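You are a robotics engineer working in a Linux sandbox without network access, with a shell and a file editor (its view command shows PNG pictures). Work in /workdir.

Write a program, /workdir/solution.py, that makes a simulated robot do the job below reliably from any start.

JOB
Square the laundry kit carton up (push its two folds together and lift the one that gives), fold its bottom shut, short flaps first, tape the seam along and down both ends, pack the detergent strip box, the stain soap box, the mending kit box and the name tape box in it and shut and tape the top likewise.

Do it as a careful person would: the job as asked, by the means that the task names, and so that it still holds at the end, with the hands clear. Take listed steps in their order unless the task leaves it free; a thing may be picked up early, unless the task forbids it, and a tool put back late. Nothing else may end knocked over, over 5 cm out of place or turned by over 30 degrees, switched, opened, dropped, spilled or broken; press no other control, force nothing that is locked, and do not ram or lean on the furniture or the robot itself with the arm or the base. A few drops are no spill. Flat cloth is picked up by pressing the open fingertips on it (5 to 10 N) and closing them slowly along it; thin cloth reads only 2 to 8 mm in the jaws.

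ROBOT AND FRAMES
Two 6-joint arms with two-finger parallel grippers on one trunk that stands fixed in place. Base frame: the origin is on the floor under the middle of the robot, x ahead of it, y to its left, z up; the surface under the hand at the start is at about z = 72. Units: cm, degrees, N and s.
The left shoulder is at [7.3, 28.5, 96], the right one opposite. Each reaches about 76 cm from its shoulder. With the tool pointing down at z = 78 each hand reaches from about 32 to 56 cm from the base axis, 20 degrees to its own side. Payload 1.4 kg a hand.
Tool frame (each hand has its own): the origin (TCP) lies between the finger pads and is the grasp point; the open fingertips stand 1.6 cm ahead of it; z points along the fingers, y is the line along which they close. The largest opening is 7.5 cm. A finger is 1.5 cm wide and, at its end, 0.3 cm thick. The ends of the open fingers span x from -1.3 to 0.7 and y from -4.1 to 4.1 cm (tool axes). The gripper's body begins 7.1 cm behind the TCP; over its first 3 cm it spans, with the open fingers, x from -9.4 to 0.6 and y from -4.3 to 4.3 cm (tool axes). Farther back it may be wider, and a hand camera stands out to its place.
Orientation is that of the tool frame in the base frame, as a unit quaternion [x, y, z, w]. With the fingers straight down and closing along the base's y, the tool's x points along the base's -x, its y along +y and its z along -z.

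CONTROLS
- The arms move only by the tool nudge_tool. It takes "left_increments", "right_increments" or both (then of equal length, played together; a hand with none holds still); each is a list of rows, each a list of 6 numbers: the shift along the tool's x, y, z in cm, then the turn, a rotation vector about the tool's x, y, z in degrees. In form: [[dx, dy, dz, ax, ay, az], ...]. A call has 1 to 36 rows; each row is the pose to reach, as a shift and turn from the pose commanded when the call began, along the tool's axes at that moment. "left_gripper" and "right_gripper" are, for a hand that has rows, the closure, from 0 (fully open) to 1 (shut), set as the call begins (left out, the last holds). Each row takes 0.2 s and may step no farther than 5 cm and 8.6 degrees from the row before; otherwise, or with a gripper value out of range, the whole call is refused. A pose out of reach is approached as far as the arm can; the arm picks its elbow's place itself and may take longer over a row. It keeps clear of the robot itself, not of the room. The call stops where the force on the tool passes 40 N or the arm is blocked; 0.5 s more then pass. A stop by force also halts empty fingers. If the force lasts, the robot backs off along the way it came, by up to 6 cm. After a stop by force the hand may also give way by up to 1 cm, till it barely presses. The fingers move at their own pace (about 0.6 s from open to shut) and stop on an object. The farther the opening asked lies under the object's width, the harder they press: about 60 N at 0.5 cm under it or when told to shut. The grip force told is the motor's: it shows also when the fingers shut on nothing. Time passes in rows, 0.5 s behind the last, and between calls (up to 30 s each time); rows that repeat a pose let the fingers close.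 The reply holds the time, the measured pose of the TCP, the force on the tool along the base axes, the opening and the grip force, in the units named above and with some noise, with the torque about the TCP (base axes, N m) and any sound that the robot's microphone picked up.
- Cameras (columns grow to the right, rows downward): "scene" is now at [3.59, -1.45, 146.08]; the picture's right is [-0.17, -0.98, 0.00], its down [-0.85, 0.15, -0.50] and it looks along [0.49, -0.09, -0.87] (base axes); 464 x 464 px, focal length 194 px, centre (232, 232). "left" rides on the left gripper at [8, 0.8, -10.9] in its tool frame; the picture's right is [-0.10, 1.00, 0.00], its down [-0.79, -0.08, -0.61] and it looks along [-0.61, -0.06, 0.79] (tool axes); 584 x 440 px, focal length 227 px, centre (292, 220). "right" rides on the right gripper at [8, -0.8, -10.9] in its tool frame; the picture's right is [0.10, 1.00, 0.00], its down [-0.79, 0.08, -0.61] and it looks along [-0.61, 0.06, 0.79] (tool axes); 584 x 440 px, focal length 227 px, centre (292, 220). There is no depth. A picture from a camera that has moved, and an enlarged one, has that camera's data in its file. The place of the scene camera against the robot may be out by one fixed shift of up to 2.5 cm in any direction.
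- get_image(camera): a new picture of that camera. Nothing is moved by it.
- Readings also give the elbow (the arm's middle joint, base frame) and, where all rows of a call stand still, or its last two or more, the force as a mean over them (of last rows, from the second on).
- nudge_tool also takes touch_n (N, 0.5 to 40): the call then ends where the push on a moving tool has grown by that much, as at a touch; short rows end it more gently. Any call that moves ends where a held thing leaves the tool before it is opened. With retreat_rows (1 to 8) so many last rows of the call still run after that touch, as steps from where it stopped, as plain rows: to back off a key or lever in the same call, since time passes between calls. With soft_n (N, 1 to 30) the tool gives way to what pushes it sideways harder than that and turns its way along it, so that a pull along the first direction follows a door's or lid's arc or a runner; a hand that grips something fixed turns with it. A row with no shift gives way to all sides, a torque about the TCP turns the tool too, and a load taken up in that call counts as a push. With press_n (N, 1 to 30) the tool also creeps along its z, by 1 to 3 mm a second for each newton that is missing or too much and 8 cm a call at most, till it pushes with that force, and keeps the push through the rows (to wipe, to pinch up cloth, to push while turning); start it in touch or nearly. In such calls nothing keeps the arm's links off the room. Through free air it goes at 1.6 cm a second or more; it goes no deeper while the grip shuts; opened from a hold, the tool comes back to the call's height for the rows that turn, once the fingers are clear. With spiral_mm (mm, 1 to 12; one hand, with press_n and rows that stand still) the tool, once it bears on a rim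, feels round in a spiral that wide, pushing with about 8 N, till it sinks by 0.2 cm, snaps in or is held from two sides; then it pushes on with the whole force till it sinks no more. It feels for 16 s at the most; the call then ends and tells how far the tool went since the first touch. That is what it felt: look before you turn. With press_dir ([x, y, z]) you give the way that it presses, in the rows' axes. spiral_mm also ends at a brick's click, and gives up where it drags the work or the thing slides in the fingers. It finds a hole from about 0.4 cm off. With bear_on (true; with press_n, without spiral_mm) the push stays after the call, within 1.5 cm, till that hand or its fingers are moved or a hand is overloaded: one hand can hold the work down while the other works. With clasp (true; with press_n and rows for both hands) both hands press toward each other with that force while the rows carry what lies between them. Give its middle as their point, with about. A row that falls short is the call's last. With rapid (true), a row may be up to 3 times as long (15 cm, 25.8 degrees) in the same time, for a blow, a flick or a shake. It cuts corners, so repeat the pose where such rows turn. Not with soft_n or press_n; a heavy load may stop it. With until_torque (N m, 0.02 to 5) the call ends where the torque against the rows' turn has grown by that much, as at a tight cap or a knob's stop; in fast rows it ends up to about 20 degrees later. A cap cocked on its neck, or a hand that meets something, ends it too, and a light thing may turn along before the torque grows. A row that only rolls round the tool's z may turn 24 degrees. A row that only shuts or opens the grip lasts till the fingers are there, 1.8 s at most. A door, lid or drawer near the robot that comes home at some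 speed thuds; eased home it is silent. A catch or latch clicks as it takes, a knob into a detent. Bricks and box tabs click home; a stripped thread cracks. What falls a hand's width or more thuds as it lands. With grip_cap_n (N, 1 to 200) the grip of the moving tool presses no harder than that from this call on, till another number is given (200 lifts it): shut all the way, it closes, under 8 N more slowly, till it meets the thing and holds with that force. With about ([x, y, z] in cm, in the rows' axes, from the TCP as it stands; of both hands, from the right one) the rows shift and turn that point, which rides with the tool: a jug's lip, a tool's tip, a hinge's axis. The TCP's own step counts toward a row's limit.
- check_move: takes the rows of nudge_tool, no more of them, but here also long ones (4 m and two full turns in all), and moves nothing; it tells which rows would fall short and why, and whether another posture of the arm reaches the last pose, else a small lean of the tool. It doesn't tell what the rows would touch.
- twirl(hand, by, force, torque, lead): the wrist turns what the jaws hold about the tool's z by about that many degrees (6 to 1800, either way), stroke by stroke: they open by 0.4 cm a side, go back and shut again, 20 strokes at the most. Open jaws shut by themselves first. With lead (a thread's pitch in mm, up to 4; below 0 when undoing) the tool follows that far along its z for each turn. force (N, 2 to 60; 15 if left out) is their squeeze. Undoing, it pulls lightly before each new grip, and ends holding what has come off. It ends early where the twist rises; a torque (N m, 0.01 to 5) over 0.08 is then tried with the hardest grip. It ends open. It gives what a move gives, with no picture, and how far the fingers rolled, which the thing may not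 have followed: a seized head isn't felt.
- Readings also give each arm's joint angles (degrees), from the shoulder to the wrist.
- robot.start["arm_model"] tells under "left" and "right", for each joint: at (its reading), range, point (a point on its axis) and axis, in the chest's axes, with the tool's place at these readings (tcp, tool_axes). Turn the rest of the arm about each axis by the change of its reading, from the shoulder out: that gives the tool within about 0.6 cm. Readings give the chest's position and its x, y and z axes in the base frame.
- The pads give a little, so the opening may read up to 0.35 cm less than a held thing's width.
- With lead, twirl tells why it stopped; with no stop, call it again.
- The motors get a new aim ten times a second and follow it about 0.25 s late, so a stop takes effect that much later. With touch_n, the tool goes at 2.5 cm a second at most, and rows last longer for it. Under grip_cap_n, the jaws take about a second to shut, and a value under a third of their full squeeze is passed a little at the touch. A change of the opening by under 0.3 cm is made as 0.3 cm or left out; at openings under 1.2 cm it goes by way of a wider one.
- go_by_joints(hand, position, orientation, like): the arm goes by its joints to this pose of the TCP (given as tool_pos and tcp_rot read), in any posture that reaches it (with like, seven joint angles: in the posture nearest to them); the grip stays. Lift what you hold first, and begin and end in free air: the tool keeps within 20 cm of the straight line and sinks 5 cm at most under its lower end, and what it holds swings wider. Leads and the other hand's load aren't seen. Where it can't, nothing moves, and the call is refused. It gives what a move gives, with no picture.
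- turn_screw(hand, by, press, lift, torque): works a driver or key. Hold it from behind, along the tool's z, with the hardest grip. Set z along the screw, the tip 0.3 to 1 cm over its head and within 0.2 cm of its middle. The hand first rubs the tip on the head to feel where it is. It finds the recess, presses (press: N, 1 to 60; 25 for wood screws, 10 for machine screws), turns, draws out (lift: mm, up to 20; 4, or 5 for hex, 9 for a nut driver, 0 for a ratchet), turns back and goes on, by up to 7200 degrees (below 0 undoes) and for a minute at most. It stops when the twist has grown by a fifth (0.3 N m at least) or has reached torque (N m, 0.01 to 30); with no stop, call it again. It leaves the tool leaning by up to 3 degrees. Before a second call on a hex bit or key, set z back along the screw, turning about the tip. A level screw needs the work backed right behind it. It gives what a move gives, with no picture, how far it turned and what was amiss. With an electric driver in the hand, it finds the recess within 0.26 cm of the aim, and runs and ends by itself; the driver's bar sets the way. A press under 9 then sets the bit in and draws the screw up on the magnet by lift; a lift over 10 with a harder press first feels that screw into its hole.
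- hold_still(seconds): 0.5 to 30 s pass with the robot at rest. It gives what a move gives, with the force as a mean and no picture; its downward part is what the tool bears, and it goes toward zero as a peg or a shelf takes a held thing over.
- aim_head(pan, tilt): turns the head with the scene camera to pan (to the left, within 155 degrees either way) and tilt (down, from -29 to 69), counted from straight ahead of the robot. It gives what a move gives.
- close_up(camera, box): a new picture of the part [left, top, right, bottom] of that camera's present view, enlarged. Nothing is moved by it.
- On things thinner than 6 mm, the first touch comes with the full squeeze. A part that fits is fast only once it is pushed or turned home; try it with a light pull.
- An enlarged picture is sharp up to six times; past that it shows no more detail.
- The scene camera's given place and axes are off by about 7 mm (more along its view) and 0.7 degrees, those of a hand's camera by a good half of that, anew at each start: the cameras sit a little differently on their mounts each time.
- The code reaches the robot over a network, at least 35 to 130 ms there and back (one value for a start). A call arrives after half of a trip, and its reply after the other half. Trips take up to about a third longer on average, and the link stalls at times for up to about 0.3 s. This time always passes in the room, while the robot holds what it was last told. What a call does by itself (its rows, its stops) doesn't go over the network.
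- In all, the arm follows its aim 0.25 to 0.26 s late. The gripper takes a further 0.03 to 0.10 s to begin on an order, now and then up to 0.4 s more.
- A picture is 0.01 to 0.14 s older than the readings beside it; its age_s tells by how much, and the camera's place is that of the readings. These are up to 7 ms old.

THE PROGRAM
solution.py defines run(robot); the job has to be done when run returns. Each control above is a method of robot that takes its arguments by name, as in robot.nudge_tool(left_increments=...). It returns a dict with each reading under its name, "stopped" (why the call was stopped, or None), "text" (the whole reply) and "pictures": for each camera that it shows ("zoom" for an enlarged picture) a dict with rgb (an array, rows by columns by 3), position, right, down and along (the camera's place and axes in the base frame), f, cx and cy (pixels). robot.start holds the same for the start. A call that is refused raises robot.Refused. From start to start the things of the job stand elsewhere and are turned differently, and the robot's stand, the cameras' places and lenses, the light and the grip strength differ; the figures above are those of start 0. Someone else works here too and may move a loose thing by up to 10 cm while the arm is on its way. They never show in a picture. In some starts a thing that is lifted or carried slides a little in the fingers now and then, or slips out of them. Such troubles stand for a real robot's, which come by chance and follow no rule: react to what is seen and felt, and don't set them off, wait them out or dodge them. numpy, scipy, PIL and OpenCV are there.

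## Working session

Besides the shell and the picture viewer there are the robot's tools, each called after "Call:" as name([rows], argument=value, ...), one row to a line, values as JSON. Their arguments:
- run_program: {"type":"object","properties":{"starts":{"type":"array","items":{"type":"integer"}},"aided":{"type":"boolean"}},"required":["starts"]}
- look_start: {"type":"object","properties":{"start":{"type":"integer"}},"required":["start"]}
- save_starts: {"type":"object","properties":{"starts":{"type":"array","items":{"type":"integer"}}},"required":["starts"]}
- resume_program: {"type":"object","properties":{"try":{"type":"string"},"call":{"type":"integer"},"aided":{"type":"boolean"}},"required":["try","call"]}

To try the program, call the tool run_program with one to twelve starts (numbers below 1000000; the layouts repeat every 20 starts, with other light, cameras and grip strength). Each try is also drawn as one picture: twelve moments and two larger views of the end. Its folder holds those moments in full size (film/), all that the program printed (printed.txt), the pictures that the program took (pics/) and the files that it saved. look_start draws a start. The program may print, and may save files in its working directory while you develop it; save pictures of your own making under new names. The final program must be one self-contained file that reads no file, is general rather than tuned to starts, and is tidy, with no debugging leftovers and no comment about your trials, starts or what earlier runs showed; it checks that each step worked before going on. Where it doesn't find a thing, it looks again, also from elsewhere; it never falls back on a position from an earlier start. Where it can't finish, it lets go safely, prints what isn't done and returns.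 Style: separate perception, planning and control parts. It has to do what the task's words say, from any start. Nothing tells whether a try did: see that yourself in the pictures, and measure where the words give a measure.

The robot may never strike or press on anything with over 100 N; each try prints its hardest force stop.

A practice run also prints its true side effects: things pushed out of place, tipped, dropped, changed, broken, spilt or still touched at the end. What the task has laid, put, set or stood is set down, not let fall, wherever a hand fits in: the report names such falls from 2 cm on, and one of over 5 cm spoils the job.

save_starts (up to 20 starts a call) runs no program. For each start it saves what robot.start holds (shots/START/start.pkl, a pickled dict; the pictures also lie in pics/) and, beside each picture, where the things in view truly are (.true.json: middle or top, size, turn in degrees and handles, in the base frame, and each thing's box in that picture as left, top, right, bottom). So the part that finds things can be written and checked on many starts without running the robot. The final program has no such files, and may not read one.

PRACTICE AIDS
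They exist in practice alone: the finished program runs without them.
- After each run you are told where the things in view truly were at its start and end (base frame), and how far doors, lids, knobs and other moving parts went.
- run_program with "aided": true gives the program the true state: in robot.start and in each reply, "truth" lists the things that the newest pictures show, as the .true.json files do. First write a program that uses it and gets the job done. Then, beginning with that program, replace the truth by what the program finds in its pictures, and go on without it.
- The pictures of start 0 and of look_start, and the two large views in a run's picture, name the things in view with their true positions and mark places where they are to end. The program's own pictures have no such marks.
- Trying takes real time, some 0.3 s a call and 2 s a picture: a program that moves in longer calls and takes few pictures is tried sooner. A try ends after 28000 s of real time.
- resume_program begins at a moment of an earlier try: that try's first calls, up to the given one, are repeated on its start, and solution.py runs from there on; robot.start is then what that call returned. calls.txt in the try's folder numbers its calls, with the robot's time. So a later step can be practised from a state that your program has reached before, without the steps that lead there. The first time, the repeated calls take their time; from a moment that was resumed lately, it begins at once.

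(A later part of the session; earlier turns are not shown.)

```bash
cd /workdir; ls; ls lib dev runs | head -200; wc -l lib/*.py; cat lib/dbg.py lib/x3.py
```

```text
cam.pkl
dev
dry.py
lib
mk
mk.sh
mont.py
off.py
pics
runs
shots
solution.py
start0
t.py
t_cam.py
t_cam2.py
t_cam3.py
t_first.py
t_gun.py
t_things.py
v
dev:
base.py
camerr.py
ctl.py
e1.py
e10.py
e11.py
e12.py
e13.py
e14.py
e15.py
e16.py
e17.py
e18.py
e19.py
e2.py
e20.py
e21.py
e22.py
e23.py
e24.py
e25.py
e26.py
e3.py
e4.py
e5.py
e6.py
e7.py
e8.py
e9.py
fl.py
h_turn_old.py
kin_test.py
off.py
plan.py
rect.py
s_flip.py
s_half.py
s_hold.py
s_obs.py
s_p2.py
s_pinch.py
s_short.py
s_stage.py
s_stiff.py
s_tape.py
s_tape2.py
sq.py
tools.py
tp.py
x.py
y.py

lib:
a_geo.py
b_shapes.py
c_see.py
d_room.py
dbg.py
e_ctl.py
f_cell.py
g_square.py
h_turn.py
x1.py
x2.py
x3.py

runs:
002_start1
003_start4
004_start4
005_start4
006_start2
007_start6
008_start8
009_start12
010_start12
011_start12
012_start12
013_start12
014_start19
015_start14
016_start14
017_start14
018_start14
019_start14
020_start14
021_start14
022_start14
023_start14
024_start14
025_start14
026_start18
027_start18
028_start18
029_start18
030_start18
031_start18
032_start18
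033_start18
034_start18
035_start18
036_start18
037_start17
037_start19
038_start18
039_start18
040_start18
041_start18
042_start18
043_start18
044_start18
045_start18
046_start18
047_start18
048_start18
049_start18
050_start18
051_start18
052_start18
053_start18
054_start18
055_start18
056_start18
057_start18
058_start18
059_start18
060_start18
061_start18
062_start18
064_start22
064_start23
064_start39
065_start22
065_start29
065_start38
066_start25
066_start33
066_start38
067_start24
067_start29
067_start36
068_start21
068_start23
068_start38
069_start23
070_start21
071_start21
071_start26
071_start34
072_start21
072_start26
072_start34
073_start34
074_start34
075_start21
075_start33
076_start21
077_start21
077_start24
077_start37
078_start37
  239 lib/a_geo.py
  134 lib/b_shapes.py
  313 lib/c_see.py
  137 lib/d_room.py
  121 lib/dbg.py
  156 lib/e_ctl.py
  281 lib/f_cell.py
  125 lib/g_square.py
  184 lib/h_turn.py
   26 lib/x1.py
    9 lib/x2.py
    3 lib/x3.py
 1728 total


# ---- development aids (not part of the final program)
import pickle, time
np.set_printoptions(precision=2, suppress=True, linewidth=170)
_call, _play = Rig.call, Rig.play
Rig.n = 0; Rig.VERBOSE = False
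def call(self, name, **kw):
    self.n += 1
    r = _call(self, name, **kw)
    self.truth = {t['name'].replace('laundry kit carton', 'c'): t for t in r.get('truth') or []} or getattr(self, 'truth', {})
    return r
def play(self, rows, grip, options):
    for side, way in rows.items():
        k = self.arms[side].kin; q = k.solve(np.array(way)); m = k.margin(q)
        if m.min() < 1: print('!! limit', side, q[m.argmin()])
    why = _play(self, rows, grip, options)
    if self.VERBOSE or (why and 'touch_n' not in options):
        s = f"#{self.n} t={self.reply['t']}"
        for side in rows:
            a = self.arms[side]
            F = inv(getattr(self, 'ref', np.eye(4))); pt = getattr(self, 'point', {}).get(side, TIP); f = lambda v: ','.join(f'{x:.1f}' for x in v)
            s += f" {side[0].upper()} p={f(apply(F @ a.pose, pt))} c={f(apply(F @ a.aim, pt))} F={','.join(f'{x:.0f}' for x in F[:3, :3] @ a.force)}" + (f" w={a.width}" if a.width > .1 else '')
        s += ''.join(f" {n.split()[1][0].upper()}{n.split()[2][0]}={t['now']:.0f}" for n, t in sorted(self.truth.items()) if 'now' in t and (n == 'c left wall' and abs(t['now'] - 90) > 4 or n.endswith('flap') and abs(t['now']) > 3 and abs(t['now'] - 90) > 2))
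        C = true_frame(self) if getattr(self, 'body', 0) else None
        if C is not None: s += f" C={f(C[:3, 3])} top={f(C[:3, 0])} tilt={math.degrees(math.asin(C[2, 0])):.0f} seam={wrapped(heading(C[:3, 1]), 180):.0f}/{math.degrees(math.asin(C[2, 1])):.0f}"
        print(s, self.reply.get('heard', ''), ('STOP ' + why[:90]) if why else '')
    return why
Rig.call, Rig.play = call, play
_view_of = Cell.view_of
def view_of(self, camera, picture):
    v = _view_of(self, camera, picture); v.n = self.n
    name = f'v{self.n:03d}{camera[0]}'
    cv2.imwrite(name + '.png', v.rgb[..., ::-1])
    pickle.dump(dict(pic={k: x for k, x in picture.items() if k != 'rgb'}, T=v.T, clear=np.packbits(v.clear), cam=camera, truth=getattr(self, 'truth', {}), board=self.board and self.board.values,
                     carton=self.carton and (self.carton.values, self.carton.stance), posture=getattr(v, 'posture', None), tag=getattr(self, 'tag', '')), open(name + '.pkl', 'wb'))
    return v
Cell.view_of = view_of
SKIP = ('robot', 'lenses', 'reply', 'saved')
def flat(o):
    if isinstance(o, (Shape, Arm, Kinematics)): return ('obj', type(o).__name__, flat(o.__dict__))
    if isinstance(o, dict): return {k: flat(v) for k, v in o.items()}
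    return o
def unflat(o):
    if isinstance(o, tuple) and len(o) == 3 and isinstance(o[0], str) and o[0] == 'obj':
        x = object.__new__(globals()[o[1]]); x.__dict__.update(unflat(o[2])); return x
    if isinstance(o, dict): return {k: unflat(v) for k, v in o.items()}
    return o
def mark(self, tag=''):
    self.saved = getattr(self, 'saved', {})
    self.saved[self.n] = pickle.dumps(flat({k: v for k, v in self.__dict__.items() if k not in SKIP + ('left', 'right')}))
    pickle.dump(self.saved, open('state.pkl', 'wb'))
def resumed(cls, robot):
    import glob, os
    best = []
    for f in sorted(glob.glob('/workdir/runs/*/state.pkl'))[::-1][:60]:
        for n, b in pickle.load(open(f, 'rb')).items():
            arms = pickle.loads(b)['arms']
            best.append((round(sum(np.abs(a[2]['q'] - a[2]['offsets'] - np.array(robot.start[s + '_joint angles'])[Kinematics.USED]).sum() for s, a in arms.items()), 1), len(best), os.path.dirname(f), n))
    miss, _, d, n = min(best); print('resumed', d[-11:], n, miss)
    class R: start = pickle.load(open(f'/workdir/shots/1/start.pkl', 'rb'))
    g = cls(R); g.robot = robot; g.saved = pickle.load(open(d + '/state.pkl', 'rb'))
    g.__dict__.update(unflat(pickle.loads(g.saved[n]))); g.left, g.right = g.arms['left'], g.arms['right']
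    if 'left_tool_pos' in robot.start: g.reply = robot.start
    return g
Cell.mark = mark
def true_frame(g):
    loc = {'front': [0, 0, -7.67], 'back': [0, 0, 7.67], 'left': [0, 11.15, 0], 'right': [0, -11.15, 0]}
    a, b = [], []
    for n, t in g.truth.items():
        w = n.split()
        if n == 'c': a.append(loc['front']); b.append(t['centre'])
        elif w[0] == 'c' and w[-1] == 'wall': a.append(loc[w[1]]); b.append(t['centre'])
        elif w[0] == 'c' and w[-1] == 'flap':
            h = (5.05 if w[1] in ('front', 'back') else 4.65) * (1 if w[2] == 'top' else -1)
            a.append(np.add(loc[w[1]], [h, 0, 0])); b.append(t['pivot'])
    if len(a) < 3 or abs(g.truth.get('c left wall', {'now': 90})['now'] - 90) > 20: return None
    a, b = np.array(a, float), np.array(b, float)
    R = Rotation.align_vectors(b - b.mean(0), a - a.mean(0))[0].as_matrix()
    return pose(R, b.mean(0) - R @ a.mean(0))
def show(g, tag=''):
    C = true_frame(g); s = f"#{g.n} t={g.reply['t']:.0f} {tag}"
    if C is not None:
        s += f" true{C[:3, 3].round(1)} seam{wrapped(heading(C[:3, 1]), 180):.0f} top{C[:3, 0].round(2)}"
    for n, t in sorted(g.truth.items()):
        w = n.split()
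        if 'now' in t and (n in ('c left wall', 'c right wall') or (w[-1] == 'flap' and abs(t['now']) > 1.5)): s += f" {w[1][0].upper()}{w[2][0]}={t['now']:.0f}"
    if g.carton: s += f" | {g.carton.frame[:3, 3].round(1)} {wrapped(g.carton['yaw'], 180):.0f} " + ' '.join(f'{k}={v:.0f}' for k, v in list(g.carton.values.items())[3:] if abs(v) > 1.5 and v != 90)
    print(s)
Cell.show = show
_fitted = fitted
def fitted(shape, views, *a, **k):
    r = _fitted(shape, views, *a, **k)
    if r[1] < 0.62 or Rig.VERBOSE: print('  fit', getattr(shape, 'name', type(shape).__name__)[:6], round(r[1], 2), len(views))
    return r
_ranked, _choose_pair = Cell.ranked, choose_pair
def plan(self, side, options, way, least=-0.5, **limits):
    _, left, choice, _ = self.ranked(side, options, way, **limits)[0]
    if left < 1 or Rig.VERBOSE: print('  plan', way.__qualname__.split('.')[1], side, round(left, 1), choice)
    if left < least: raise Failed(f'the {side} arm has no room for its next move')
    return choice
def choose_pair(*a, **k):
    r = _choose_pair(*a, **k)
    if r[0] < 1 or Rig.VERBOSE: print('  pair', round(r[0], 1), r[1:])
    return r
Cell.plan = plan
def steps(g, *names):
    for name in names:
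        try: (getattr(g, name) if isinstance(name, str) else name)()
        except Failed as e: print('FAILED', e); g.show(); return False
        g.show(name if isinstance(name, str) else ''); g.mark()
    return True
_move = Rig.move
Rig.SPLIT = False
def move(self, left=None, right=None, **k):
    n = max(len(w) if isinstance(w, list) else 1 for w in (left, right))
    if not Rig.SPLIT or n == 1 or k.get('speed') == 22: return _move(self, left, right, **k)
    for i in range(n):
        why = _move(self, *(w[min(i, len(w) - 1)] if isinstance(w, list) else w for w in (left, right)), **{**k, 'hold': k.get('hold', 0) * (i == n - 1)})
        if why: return why
Rig.move = move
def run(robot):
    g=resumed(Turning,robot); Rig.VERBOSE=g.body=True
    steps(g,lambda: g.stand_up(g.work_place()))
```

```bash
cd /workdir; cat lib/a_geo.py lib/b_shapes.py
```

```text
import itertools
import math
import re

import cv2
import numpy as np
from scipy.spatial.transform import Rotation

# ======================================================================================
# Geometry (cm, degrees; a pose is a 4 x 4 matrix)
# ======================================================================================

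X, Y, Z = np.eye(3)


def unit(v):
    v = np.asarray(v, float)
    return v / np.linalg.norm(v, axis=-1, keepdims=True)


def sin(degrees):
    return math.sin(math.radians(degrees))


def cos(degrees):
    return math.cos(math.radians(degrees))


def wrapped(degrees, period=360.0):
    return (degrees + period / 2) % period - period / 2


def spun(vector):
    """Rotation matrix of a rotation vector."""
    return cv2.Rodrigues(np.radians(np.asarray(vector, float)))[0]


def rot(axis, degrees):
    return spun(np.asarray(axis, float) * degrees)


def rotvec(R):
    return Rotation.from_matrix(R).as_rotvec(degrees=True)


def squared(R):
    """The rotation nearest to a matrix."""
    u, _, vt = np.linalg.svd(R)
    return u @ vt


def pose(R=None, p=(0, 0, 0)):
    T = np.eye(4)
    if R is not None:
        T[:3, :3] = R
    T[:3, 3] = p
    return T


def level(x, y, yaw, z):
    return pose(rot(Z, yaw), (x, y, z))


def heading(v):
    return math.degrees(math.atan2(v[1], v[0]))


def inv(T):
    return pose(T[:3, :3].T, -T[:3, :3].T @ T[:3, 3])


def apply(T, points):
    return np.asarray(points, float) @ T[:3, :3].T + T[:3, 3]


def shifted(T, v):
    return pose(T[:3, :3], T[:3, 3] + np.asarray(v, float))


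def turned(T, axis, degrees, about):
    R, about = rot(axis, degrees), np.asarray(about, float)
    return pose(R, about - R @ about) @ T


def between(A, B, s):
    return pose(A[:3, :3] @ spun(rotvec(A[:3, :3].T @ B[:3, :3]) * s), A[:3, 3] * (1 - s) + B[:3, 3] * s)


def gap(A, B):
    """Distance and angle between two poses."""
    turn = (np.sum(A[:3, :3] * B[:3, :3]) - 1) / 2
    return float(np.linalg.norm(A[:3, 3] - B[:3, 3])), math.degrees(math.acos(min(1.0, max(-1.0, turn))))


# ======================================================================================
# The robot's shape and kinematics
# ======================================================================================

TIP = np.array([-0.3, 0, 1.6])
OPEN = 7.5
FINGER = np.array([[-0.3, 0.2, 1.1, 0.5], [-0.5, 0.5, -1.2, 1.0], [-2.6, 0.7, -2.8, 1.0], [-0.6, 0.9, -4.2, 1.3],
                   [-5.0, 1.0, -5.0, 1.3], [-8.8, 1.1, -6.8, 1.6], [-0.6, 1.2, -6.8, 1.4]])
PALM = np.array([[-1.8, 2.2, -8.8, 2.3], [-1.8, -2.2, -8.8, 2.3], [-7.0, 2.2, -8.8, 2.3], [-7.0, -2.2, -8.8, 2.3],
                 [-4.4, 0, -12.5, 3.2], [-4.4, 0, -17.0, 3.6], [1.5, 0, -12.5, 1.2], [5.0, 0, -12.5, 1.2],
                 [9.0, 0, -12.3, 2.1]])
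SHUT = np.vstack([np.linspace([x0, y0 * side, 1.6], [x1, y1 * side, -7.1], 18)
                  for side in (1, -1) for x0, x1, y0, y1 in ((0.7, 0.6, 0.3, 2.0), (-1.0, -9.4, 0.3, 2.8))])
FINGER_ENDS = 8
HAND_BALLS = 2 * len(FINGER) + len(PALM)


def hand_balls(opening):
    """Balls (x, y, z, radius) that fill the hand, the fingers' ends first."""
    finger = FINGER + [0, opening / 2, 0, 0]
    return np.vstack([np.stack([finger, finger * [1, -1, 1, 1]], 1).reshape(-1, 4), PALM])


def limbs(balls):
    """An arm's balls in convex groups; the first three are what its own camera sees of it."""
    return [balls[0:14:2], balls[1:14:2], balls[14:20], balls[20:23], balls[[19, 23, 24, 25]], balls[25:30], balls[29:32]]


def placed(T, balls):
    centres = balls[:, :3] @ np.swapaxes(T[..., :3, :3], -1, -2) + T[..., None, :3, 3]
    return np.concatenate([centres, np.broadcast_to(balls[:, 3:], centres.shape[:-1] + (1,))], -1)


def tool_down(yaw=0.0, lean=0.0, tilt=0.0):
    """Tool axes pointing down, the fingers leant forward and tilted to the left, then turned by yaw."""
    return rot(Z, yaw) @ rot(X, tilt) @ rot(Y, 180 - lean)


def leant(yaw, lean, toward):
    """Tool axes pointing down and turned by yaw, the fingers then leant toward a heading."""
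    return rot(rot(Z, toward) @ Y, -lean) @ tool_down(yaw)


def bulge(R, toward, height):
    """How far the shut fingers stand out beyond their tip, toward a wall that rises `height` above the tip."""
    points = (SHUT - TIP) @ R.T
    return float((points[points[:, 2] <= max(height, 1.0)] @ toward).max())


def tip_at(R, p, tip=TIP):
    return pose(R, np.asarray(p, float) - R @ tip)


class Kinematics:
    """One arm in the base frame: yaw, three pitches, wrist yaw and roll. Takes arrays of postures and poses."""
    USED = [0, 1, 3, 4, 5, 6]
    STRAIGHT = np.array([0.0, 0.0, 90.0, 0.0, 90.0, 0.0])
    STIFFNESS = np.array([3.5, 4.5, 4.5, 0.28, 0.27, 0.13])  # N m per degree

    def __init__(self, model, chest):
        self.range = np.array(model['range'])[self.USED]
        self.anchor(np.array(model['at'])[self.USED], np.array(model['point'])[self.USED] + chest,
                    unit([model['axis'][i] for i in self.USED]),
                    pose(squared(np.array(model['tool_axes']).T), np.array(model['tcp']) + chest))
        self.anchor(self.STRAIGHT, *self.chain(self.STRAIGHT))
        p, a = self.points, self.axes
        self.base, self.shoulder = p[0, :2], np.array([p[1, 0] - p[0, 0], p[1, 2]])
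        self.upper, self.fore = (np.linalg.norm((p[i + 1] - p[i])[::2]) for i in (1, 2))
        self.fore_rise = math.atan2(p[3, 2] - p[2, 2], p[3, 0] - p[2, 0])
        self.wrist = p[4, 0] - p[3, 0]
        self.wrist_in_tool = apply(inv(self.home), [p[4, 0], p[3, 1], p[3, 2]])
        self.signs = np.sign([a[0, 2], a[4, 2], a[5, 0]])
        shoulder, elbow, wrist = (np.array([p[i, 0], p[0, 1], p[i, 2]]) for i in (1, 2, 3))
        root = np.array([elbow[0], elbow[1], wrist[2]])
        self.links = [(3, np.array([[*(wrist + self.wrist * X + 5.5 * Z), 3.6], [*(wrist + 2 * X + 2 * Z), 3.8]])),
                      (2, np.array([[*(wrist + (root - wrist) * s), r]
                                    for s, r in ((0, 4.0), (0.25, 3.6), (0.5, 3.6), (0.75, 3.8), (1, 4.5))])),
                      (1, np.array([[*elbow, 5.0], [*((elbow + shoulder) / 2), 4.0]]))]

    def anchor(self, at, points, axes, home):
        self.at, self.points, self.axes, self.home = at, points, axes, home
        self.skew = np.array([np.cross(np.eye(3), axis) for axis in axes])

    def motions(self, q):
        """How each link has moved from the anchor posture."""
        a = np.radians(np.asarray(q, float) - self.at)[..., None, None]
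        R = np.eye(3) + np.sin(a) * self.skew + (1 - np.cos(a)) * (self.skew @ self.skew)
        M = np.zeros(R.shape[:-2] + (4, 4))
        M[..., :3, :3], M[..., :3, 3], M[..., 3, 3] = R, self.points - (R @ self.points[..., None])[..., 0], 1
        for i in range(1, 6):
            M[..., i, :, :] = M[..., i - 1, :, :] @ M[..., i, :, :]
        return M

    def chain(self, q):
        """A point on each joint's axis, the axes and the tool's pose in one posture."""
        M = self.motions(q)
        points = (M[:, :3, :3] @ self.points[..., None])[..., 0] + M[:, :3, 3]
        return points, (M[:, :3, :3] @ self.axes[..., None])[..., 0], M[5] @ self.home

    def forward(self, q):
        return self.motions(q)[..., 5, :, :] @ self.home

    def solve(self, T):
        """Joint angles (elbow up, limits ignored); not a number where a pose is out of reach."""
        T = np.asarray(T, float)
        w = T[..., :3, :3] @ self.wrist_in_tool + T[..., :3, 3]
        dx, dy = w[..., 0] - self.base[0], w[..., 1] - self.base[1]
        yaw = np.arctan2(dy, dx)
        c, s = np.cos(yaw), np.sin(yaw)
        (xa, xb, xc), (za, zb, zc) = ((c * T[..., 0, i] + s * T[..., 1, i], c * T[..., 1, i] - s * T[..., 0, i],
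                                       T[..., 2, i]) for i in (0, 2))
        pitch, side = np.arctan2(-zc, za), np.arcsin(np.clip(zb, -1, 1))
        cp, sp = np.cos(pitch), np.sin(pitch)
        roll = np.arctan2(xb * np.cos(side) - (xa * cp - xc * sp) * np.sin(side), -(xa * sp + xc * cp))
        r, h = np.hypot(dx, dy) - self.wrist * cp - self.shoulder[0], w[..., 2] + self.wrist * sp - self.shoulder[1]
        d = np.hypot(r, h)
        with np.errstate(invalid='ignore'):
            lift = np.arctan2(h, r) + np.arccos((self.upper ** 2 + d * d - self.fore ** 2) / (2 * self.upper * d))
            lift = (lift + np.pi / 2) % (2 * np.pi) - np.pi / 2
            shoulder = np.pi / 2 - lift
            elbow = self.fore_rise - np.arctan2(h - self.upper * np.sin(lift), r - self.upper * np.cos(lift)) - shoulder
            bend = (pitch - shoulder - elbow + np.pi) % (2 * np.pi) - np.pi
        a, b, c = self.signs
        return self.STRAIGHT + np.degrees(np.stack([a * yaw, shoulder, elbow, bend, b * side, c * roll], -1))

    def margin(self, q):
        """Degrees left to the nearest joint limit or to the stretched elbow."""
        left = np.minimum(np.minimum(q - self.range[:, 0], self.range[:, 1] - q).min(-1), (q[..., 2] - 18) / 1.2)
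        return np.nan_to_num(left, nan=-180.0)

    def balls(self, q, opening=0.0, load=None):
        """Balls that fill the hand, the arm and what it holds."""
        M = self.motions(np.nan_to_num(q))
        tool = M[..., 5, :, :] @ self.home
        parts = [placed(tool, hand_balls(opening))] + [placed(M[..., i, :, :], balls) for i, balls in self.links]
        return np.concatenate(parts + ([] if load is None else [placed(tool, load)]), -2)

    def straining(self, T, force, point=TIP):
        """The pose to command so that the soft arm stands at T and pushes with a force at a point of the tool."""
        q = self.solve(T)
        if np.isnan(q).any():
            return T
        points, axes, tool = self.chain(q)
        torques = np.cross(axes, apply(T, point) - points) @ np.asarray(force, float) / 100
        return self.forward(q + torques / self.STIFFNESS) @ inv(tool) @ T


# ======================================================================================
# The things of the job, as models made of boxes
# ======================================================================================

BOARD_Z = 72.9
HALF = np.array([11.36, 7.86])    # half the carton's outer length and width
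PLY, WALL, FLAP = 0.18, 5.05, 7.7  # half the card's thickness, half a wall's height, a flap's length
CORNERS = np.array(list(itertools.product((-1, 1), repeat=3)))


class Shape:
    """A thing with named parameters, the first three of which are its place and turn on the board."""
    COLOURS = ()
    SPACING = 1.2

    def __init__(self, x, y, yaw, **others):
        self.values = dict(x=x, y=y, yaw=yaw, **others)

    def __getitem__(self, name):
        return self.values[name]

    def changed(self, **values):
        twin = object.__new__(type(self))
        twin.__dict__.update(self.__dict__, values={**self.values, **values})
        return twin

    @property
    def foot(self):
        return level(self['x'], self['y'], self['yaw'], BOARD_Z)

    def parts(self):
        """The poses and half sizes of its boxes."""
        raise NotImplementedError

    def corners(self):
        T, half = self.parts()
        return ((CORNERS * half[:, None]) @ np.swapaxes(T[:, :3, :3], 1, 2) + T[:, None, :3, 3]).reshape(-1, 3)

    def rings(self):
        """Round outlines: (part, height over the part's middle, radius)."""
        return []

    def bounds(self):
        """The pose and half sizes of an upright box round it."""
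        corners = apply(inv(self.foot), self.corners())
        low, high = corners.min(0), corners.max(0)
        return self.foot @ pose(p=(low + high) / 2), (high - low) / 2


class Board(Shape):
    """The black face of the work board; x points away from the robot."""
    COLOURS = ('dark',)
    SPACING = 2.5

    def parts(self):
        return (self.foot @ pose(p=[0, 0, -0.01]))[None], np.array([[16.5, 43.5, 0.01]])


class Carton(Shape):
    """The carton. Its own x runs along the seams and its z along the tube, from the lower flaps to the upper ones.

    `stance` is 'lying' (on a long wall), 'stilts' (on its open lower flaps) or 'upright' (on the shut ones).
    `spread` is the angle between its walls; a flap's angle is 0 when open and 90 when shut."""
    COLOURS = ('card',)
    UPPER, LOWER = ('short+', 'long+', 'short-', 'long-'), ('foot short+', 'foot long+', 'foot short-', 'foot long-')

    def __init__(self, x, y, yaw, stance, **angles):
        super().__init__(x, y, yaw, **{'spread': 90.0, **dict.fromkeys(self.UPPER + self.LOWER, 0.0), **angles})
        self.stance = stance

    @property
    def frame(self):
        if self.stance == 'lying':
            return self.foot @ pose(rot(X, 90), [0, 0, 7.5 * sin(self['spread']) + 2 * PLY])
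        return shifted(self.foot, Z * (WALL + (FLAP if self.stance == 'stilts' else PLY)))

    @property
    def rim(self):
        """The height of the upper long flaps' hinges over the board."""
        return self.frame[2, 3] + WALL - BOARD_Z

    def parts(self):
        c, s = cos(self['spread']), sin(self['spread'])
        middle = np.array([[11, 0, 0], [-7.5 * c, 7.5 * s, 0], [-11, 0, 0], [7.5 * c, -7.5 * s, 0]])
        out = np.array([[s, c, 0], [0, 1, 0], [-s, -c, 0], [0, -1, 0]])
        along, middle, up = np.cross(out, Z), middle + PLY * out, np.tile(Z, (4, 1))
        T = np.tile(np.eye(4), (3, 4, 1, 1))
        T[0, :, :3] = np.stack([along, out, up, middle], -1)
        for i, (names, end) in enumerate(((self.UPPER, 1), (self.LOWER, -1)), 1):
            angle = np.radians([self[name] for name in names])[:, None]
            way = end * up * np.cos(angle) - out * np.sin(angle)
            hinge = middle + end * up * np.array([[WALL - 0.4], [WALL]] * 2)
            T[i, :, :3] = np.stack([along, np.cross(way, along), way, hinge + way * FLAP / 2], -1)
        half = [[7.6, PLY, WALL], [11.1, PLY, WALL]] * 2 + [[7.2, PLY, FLAP / 2], [10.7, PLY, FLAP / 2]] * 4
        return self.frame @ T.reshape(-1, 4, 4), np.array(half)


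class Packet(Shape):
    """One of the small boxes; x runs along it."""
    SPACING = 0.6
    KINDS = {'detergent strip box': ((12.0, 5.5, 2.8), 'teal'), 'stain soap box': ((8.5, 5.2, 3.0), 'yellow'),
             'mending kit box': ((8.0, 5.0, 2.2), 'red'), 'name tape box': ((9.0, 3.4, 2.4), 'blue')}

    def __init__(self, x, y, yaw, name, floor=0.0):
        super().__init__(x, y, yaw, floor=floor)
        self.name, self.half, self.COLOURS = name, np.array(self.KINDS[name][0]) / 2, self.KINDS[name][1:]

    @property
    def middle(self):
        return shifted(self.foot, Z * (self['floor'] + self.half[2]))

    def parts(self):
        return self.middle[None], self.half[None]


class Gun(Shape):
    """The tape gun on its side. The origin is under the roll's middle and x points from the handle to the roller."""
    COLOURS = ('red', 'amber')
    SPACING = 0.8
    MIDDLE = 2.9
    ROLLER = np.array([10.7, -6.0, MIDDLE])
    HANDLE = np.array([-12.35, -2.6, MIDDLE])
    BALLS = np.array([[-17.5, -2.6, 2.9, 1.7], [-14, -2.6, 2.9, 1.7], [-10.5, -2.6, 2.9, 1.7], [-6, -3.5, 1, 2.2],
                      [10.7, -6, 1.5, 1.6], [10.7, -6, 4.3, 1.6], [5, -4, 1.2, 2.5], [5, -4, 4.3, 2.0], [9.5, -3, 2.9, 2]] +
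                     [[3 * cos(a), 3 * sin(a), 2.9, 3.4] for a in range(0, 360, 60)])

    def parts(self):
        T = np.array([self.foot @ pose(p=self.HANDLE), self.foot @ pose(p=[0, 0, self.MIDDLE])])
        return T, np.array([[6.4, 1.15, 1.3], [3.9, 3.9, 2.4]])

    def rings(self):
        return [(1, 2.45, 5.45), (1, 2.5, 3.8)]
```

```bash
cd /workdir; cat lib/d_room.py lib/e_ctl.py
```

```text
# ======================================================================================
# Planning: free space and routes
# ======================================================================================

class Block:
    """An obstacle: a box with a pose and half sizes."""

    def __init__(self, T, half):
        self.T, self.back, self.half = T, inv(T), np.asarray(half, float)

    def distance(self, balls):
        d = np.abs(apply(self.back, balls[..., :3])) - self.half
        outside = np.sqrt((np.maximum(d, 0) ** 2).sum(-1))
        return (outside + np.minimum(d.max(-1), 0) - balls[..., 3]).min(-1)


class Cluster:
    """An obstacle made of balls."""

    def __init__(self, balls):
        self.balls = balls

    def distance(self, balls):
        p, q = balls[..., :3], self.balls[:, :3]
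        d = np.sqrt(np.maximum((p * p).sum(-1)[..., None] + (q * q).sum(-1) - 2 * p @ q.T, 0))
        return ((d - self.balls[:, 3]).min(-1) - balls[..., 3]).min(-1)


def apart(a, b):
    """The least distance between two sets of balls, posture by posture."""
    d = np.linalg.norm(a[..., :, None, :3] - b[..., None, :, :3], axis=-1)
    return (d - a[..., :, None, 3] - b[..., None, :, 3]).min((-1, -2))


PLATFORM = Block(pose(p=[3.25, 0, 86.9]), [12.5, 42.0, 3.0])
MAST = Block(pose(p=[0, 0, 120]), [4, 4, 31])


def fences(board, margin=0.0):
    """The arms stay over the board: clear of the walls off its ends and of what stands behind it."""
    slope = pose(rot(Y, 17), [19.5, 0, 0]) @ pose(p=[20, 0, 10])
    return [Block(board @ pose(p=[0, 106, 30]), [150, 50 + margin, 100]), Block(board @ pose(p=[0, -106, 30]), [150, 50 + margin, 100]),
            Block(board @ slope, [20, 34, 18])]


def room(kin, q, opening=0.0, avoid=(), touch=(), load=None):
    """For postures, the least of: cm to any obstacle, and fifths of the degrees to a joint limit.

    The fingers' ends and the load may meet the board and what is named in `touch`."""
    balls = kin.balls(q, opening, load)
    bulk = balls[..., FINGER_ENDS:balls.shape[-2] - (0 if load is None else len(load)), :]
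    least = np.minimum(kin.margin(q) / 5, (bulk[..., 2] - bulk[..., 3]).min(-1) - BOARD_Z + 1)
    for obstacle in (PLATFORM, MAST, *avoid):
        least = np.minimum(least, obstacle.distance(balls))
    for obstacle in touch:
        least = np.minimum(least, obstacle.distance(bulk) + 1)
    return least


def route(kin, start, goal, opening, avoid, load=None, wanted=3.0):
    """Postures through which an arm gets from start to goal in straight lines of its joints, and the room left."""
    ends = room(kin, np.array([start, goal]), opening, avoid, load=load)
    reach = np.array([0.7, 0.6, 0.5, 0.35, 0.35, 0.2])

    def rate(ways, steps):
        s = np.linspace(0, 1, steps + 1)[1:, None]
        q = np.concatenate([ways[:, i, None] * (1 - s) + ways[:, i + 1, None] * s for i in range(ways.shape[1] - 1)], 1)
        away = [np.linalg.norm((q - end) * reach, axis=-1) for end in (start, goal)]
        needed = np.minimum(wanted, np.minimum(*(e - 0.3 + 0.25 * np.maximum(d - 3, 0) for e, d in zip(ends, away))))
        lack = (needed - room(kin, q, opening, avoid, load=load)).max(1)
        return lack, np.linalg.norm(np.diff(ways, axis=1) * reach, axis=-1).sum(1)

    best = np.array([start, goal])
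    lack = rate(best[None], 30)[0][0]
    chance = np.random.default_rng(0)
    for spread in (0.5, 1.0, 1.0, 1.6):
        if lack <= 0:
            break
        near = np.array([start * 0.85 + goal * 0.15, start * 0.15 + goal * 0.85]) if len(best) == 2 else best[1:3]
        shake = (chance.normal(size=(70, 1, 6)) + chance.normal(size=(70, 2, 6)) * 0.6) * [14, 16, 16, 20, 14, 22]
        vias = np.clip(near + shake * spread, kin.range[:, 0] + 16, kin.range[:, 1] - 16)
        ways = np.concatenate([np.broadcast_to(start, (70, 1, 6)), vias, np.broadcast_to(goal, (70, 1, 6))], 1)
        lacks, lengths = rate(ways, 10)
        i = np.argmin(np.maximum(lacks, 0) * 60 + lengths)
        if lacks[i] < lack:
            best, lack = ways[i], lacks[i]
    return best, wanted - max(lack, 0)


def variants(*axes):
    """All combinations of some lists of values, each with a cost that grows with how late its values are listed."""
    return [(0.2 * sum(i for i, _ in combination), tuple(value for _, value in combination))
            for combination in itertools.product(*map(enumerate, axes))]


def choose(kin, options, poses_of, opening=0.0, avoid=(), touch=(), load=None, enough=4.0):
    """Options (cost, choice) with their merit and postures, best first; merit is the room left less the cost."""
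    q = kin.solve(np.array([poses_of(*choice) for _, choice in options]))
    merit = np.full(len(options), -99.0)
    able = kin.margin(q).min(1) > -10
    if able.any():
        merit[able] = np.minimum(room(kin, q[able], opening, avoid, touch, load).min(1), enough)
    order = np.argsort(np.array([cost for cost, _ in options]) - merit)
    return [(merit[i] - options[i][0], merit[i], options[i][1], q[i]) for i in order]


def choose_pair(kins, ranked, opening=0.0, keep=14):
    """Of both hands' ranked options, the two that leave the most room, also to each other."""
    heads = [[(merit, left, choice, kin.balls(q, opening)) for merit, left, choice, q in options[:keep]]
             for kin, options in zip(kins, ranked)]
    pairs = []
    for a, b in itertools.product(*heads):
        free = apart(a[3], b[3]).min() - 0.5
        pairs.append((min(a[0], b[0], free) + 0.2 * (a[0] + b[0]), min(a[1], b[1], free), a[2], b[2]))
    return max(pairs, key=lambda pair: pair[0])[1:]


def vantages(kin, mount, lens, points, avoid, near=22.0, far=42.0, steep=60.0):
    """Postures from which a hand's camera sees some points, and how good each is; `lens` is a view of that camera."""
    chance, n = np.random.default_rng(1), 9000
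    azimuth, roll = chance.uniform(0, 2 * np.pi, (2, n, 1))
    rise, distance = np.radians(chance.uniform(30, 89, (n, 1))), chance.uniform(near, far, (n, 1))
    ray = np.hstack([np.cos(azimuth) * np.cos(rise), np.sin(azimuth) * np.cos(rise), -np.sin(rise)])
    side = unit(np.cross(ray, Z))
    side = side * np.cos(roll) + np.cross(ray, side) * np.sin(roll)
    T = np.tile(np.eye(4), (n, 1, 1))
    T[:, :3, :3] = np.stack([np.cross(side, ray), side, ray], -1) @ Rotation.from_rotvec(Y * chance.uniform(0.2, 0.45, (n, 1))).as_matrix()
    T[:, :3, 3] = points.mean(0) - ray * distance - T[:, :3, :3] @ mount[:3, 3]
    q = kin.solve(T)
    able = np.flatnonzero(kin.margin(q) > 10)
    able = able[room(kin, q[able], OPEN, avoid) > 2] if len(able) else able
    seen = np.array([np.mean(lens.look_up(lens.clear, lens.project(points, eye)) *
                             ~hidden(eye[:3, 3], points, PLATFORM.T[None], PLATFORM.half[None] + 1)) for eye in T[able] @ mount])
    merit = 10 * seen - 0.05 * np.abs(np.degrees(rise[able, 0]) - steep) - 0.04 * distance[able, 0]
    return q[able], merit + (np.minimum(room(kin, q[able], OPEN, avoid), 4.5) if len(able) else 0)


# ======================================================================================
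# Control
# ======================================================================================

class Failed(Exception):
    """A step could not be done."""


class Arm:
    """One arm's state. Its poses are the true ones: `offsets` is what its joints stand off their readings."""

    def __init__(self, side, start):
        self.side, self.way = side, 1 if side == 'left' else -1
        self.kin = Kinematics(start['arm_model'][side], np.array(start['chest position']))
        self.offsets, self.load, self.busy = np.zeros(6), None, False
        self.read(start)
        self.aim = self.pose.copy()
        self.mount = inv(self.pose) @ camera_pose(start['pictures'][side])

    def offset(self, T, sign):
        q = self.kin.solve(T)
        moved = self.kin.forward(np.nan_to_num(q) + sign * self.offsets)
        return np.where(np.isnan(q).any(-1)[..., None, None], T, moved)

    def calibrate(self, offsets, mount):
        aim, now = self.offset(np.array([self.aim, self.pose]), -1)
        self.kin.range = self.kin.range + offsets[:, None]
        self.offsets, self.q, self.mount = self.offsets + offsets, self.q + offsets, self.mount @ mount
        self.aim, self.pose = self.offset(np.array([aim, now]), 1)

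    def read(self, reply):
        s = self.side
        self.pose = self.offset(pose(Rotation.from_quat(reply[s + '_tcp_rot']).as_matrix(), reply[s + '_tool_pos']), 1)
        self.force = np.array(reply[s + '_wrist_force'], float)
        self.width = reply[s + '_width']
        self.q = np.array(reply[s + '_joint angles'])[Kinematics.USED] + self.offsets

    @property
    def tip(self):
        return apply(self.pose, TIP)

    def balls(self):
        return self.kin.balls(self.q, self.width, self.load)


class Rig:
    """The robot, commanded by absolute poses."""

    def __init__(self, robot):
        self.robot = robot
        self.left, self.right = Arm('left', robot.start), Arm('right', robot.start)
        self.arms = {'left': self.left, 'right': self.right}
        self.reply = robot.start
        self.heard = []

    def other(self, side):
        return self.right if side == 'left' else self.left

    def call(self, name, **arguments):
        reply = getattr(self.robot, name)(**arguments)
        if 'left_tool_pos' in reply:
            self.reply = reply
            for arm in self.arms.values():
                arm.read(reply)
        if reply.get('heard'):
            self.heard.append(str(reply['heard']))
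        return reply

    def settle(self, side):
        """Tell an arm its aim afresh, so that the steps that follow count from a known pose."""
        arm = self.arms[side]
        told = arm.offset(arm.aim, -1)
        self.call('go_by_joints', hand=side, position=told[:3, 3].tolist(),
                  orientation=Rotation.from_matrix(told[:3, :3]).as_quat().tolist(), like=self.reply[side + '_joint angles'])

    def wait(self, seconds):
        self.call('hold_still', seconds=seconds)

    def move(self, left=None, right=None, speed=15.0, spin=35.0, grip=None, hold=0, **options):
        """Run the hands through their waypoints together; returns why it stopped early, or None."""
        paths = {side: [self.arms[side].aim] + (list(way) if isinstance(way, list) else [way])
                 for side, way in (('left', left), ('right', right)) if way is not None}
        legs = max(len(path) for path in paths.values())
        paths = {side: path + [path[-1]] * (legs - len(path)) for side, path in paths.items()}
        rows = {side: [] for side in paths}
        for i in range(1, legs):
            gaps = [gap(path[i - 1], path[i]) for path in paths.values()]
            n = max(1, math.ceil(max(max(d / min(0.2 * speed, 4.5), a / min(0.2 * spin, 8.0)) for d, a in gaps) - 1e-6))
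            for side, path in paths.items():
                rows[side] += [between(path[i - 1], path[i], (k + 1) / n) for k in range(n)]
        rows = {side: way + [way[-1]] * hold for side, way in rows.items()}
        total = len(next(iter(rows.values())))
        size = math.ceil(total / math.ceil(total / 36))
        for first in range(0, total, size):
            why = self.play({side: way[first:first + size] for side, way in rows.items()}, grip or {}, options)
            if why:
                return why
        return None

    def play(self, rows, grip, options):
        arguments = dict(options)
        for side, way in rows.items():
            told = self.arms[side].offset(np.array([self.arms[side].aim] + way), -1)
            steps = inv(told[0]) @ told[1:]
            arguments[side + '_increments'] = np.hstack([steps[:, :3, 3], rotvec(steps[:, :3, :3])]).round(3).tolist()
            if side in grip:
                arguments[side + '_gripper'] = float(np.clip(1 - grip[side] / OPEN, 0, 1))
        reply = self.call('nudge_tool', **arguments)
        short = [key for key in reply if 'out of reach' in key]
        for side, way in rows.items():
            arm = self.arms[side]
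            if any(side in key for key in short):
                arm.aim = arm.pose.copy()
            elif reply['stopped']:
                arm.aim = self.aim_after_stop(arm, [arm.aim] + way, reply['stopped'])
            else:
                arm.aim = way[-1]
        return reply['stopped'] or (str(reply[short[0]]) if short else None)

    @staticmethod
    def aim_after_stop(arm, rows, why):
        """After a touch the command lies on the rows, as far along as the tool got; else it lies at the tool."""
        if "on the row's line" not in why:
            return arm.pose.copy()
        last = min(int(re.search(r'row (\d+)', why).group(1)), len(rows) - 1)
        near = [between(rows[i], rows[i + 1], s) for i in range(max(0, last - 4), last) for s in np.linspace(0, 1, 21)]
        return min(near, key=lambda T: np.hypot(*np.multiply(gap(T, arm.pose), (1, 0.1))))

    def servo(self, left=None, right=None, tries=3, within=0.3, limit=22.0, sideways=False, **options):
        """Bring the soft arms to poses by adding their present lag to the command; True when they got there."""
        goals = {side: T for side, T in (('left', left), ('right', right)) if T is not None}
        for _ in range(tries):
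            aims = {}
            for side, T in goals.items():
                arm = self.arms[side]
                lag = arm.aim[:3, 3] - arm.pose[:3, 3]
                if sideways:
                    lag[2] = np.clip(lag[2], -0.8, 1.2)
                aims[side] = pose(arm.aim[:3, :3] @ arm.pose[:3, :3].T @ T[:3, :3], T[:3, 3] + lag)
            if self.move(**aims, **options):
                return False
            misses = [self.arms[side].tip - apply(T, TIP) for side, T in goals.items()]
            if max(np.linalg.norm(miss[:2] if sideways else miss) for miss in misses) < within:
                return True
            if max(np.linalg.norm(self.arms[side].force) for side in goals) > limit:
                break
        return False

    def follow(self, side, postures, goal, **options):
        """Move one arm along straight lines of its joints to a pose."""
        kin, way = self.arms[side].kin, []
        for a, b in zip(postures, postures[1:]):
            way += list(kin.forward(np.linspace(a, b, int(np.abs(b - a).max() / 5.5) + 2)[1:]))
        return self.move(**{side: way[:-1] + [goal]}, **{'speed': 22, 'spin': 42, **options})
```

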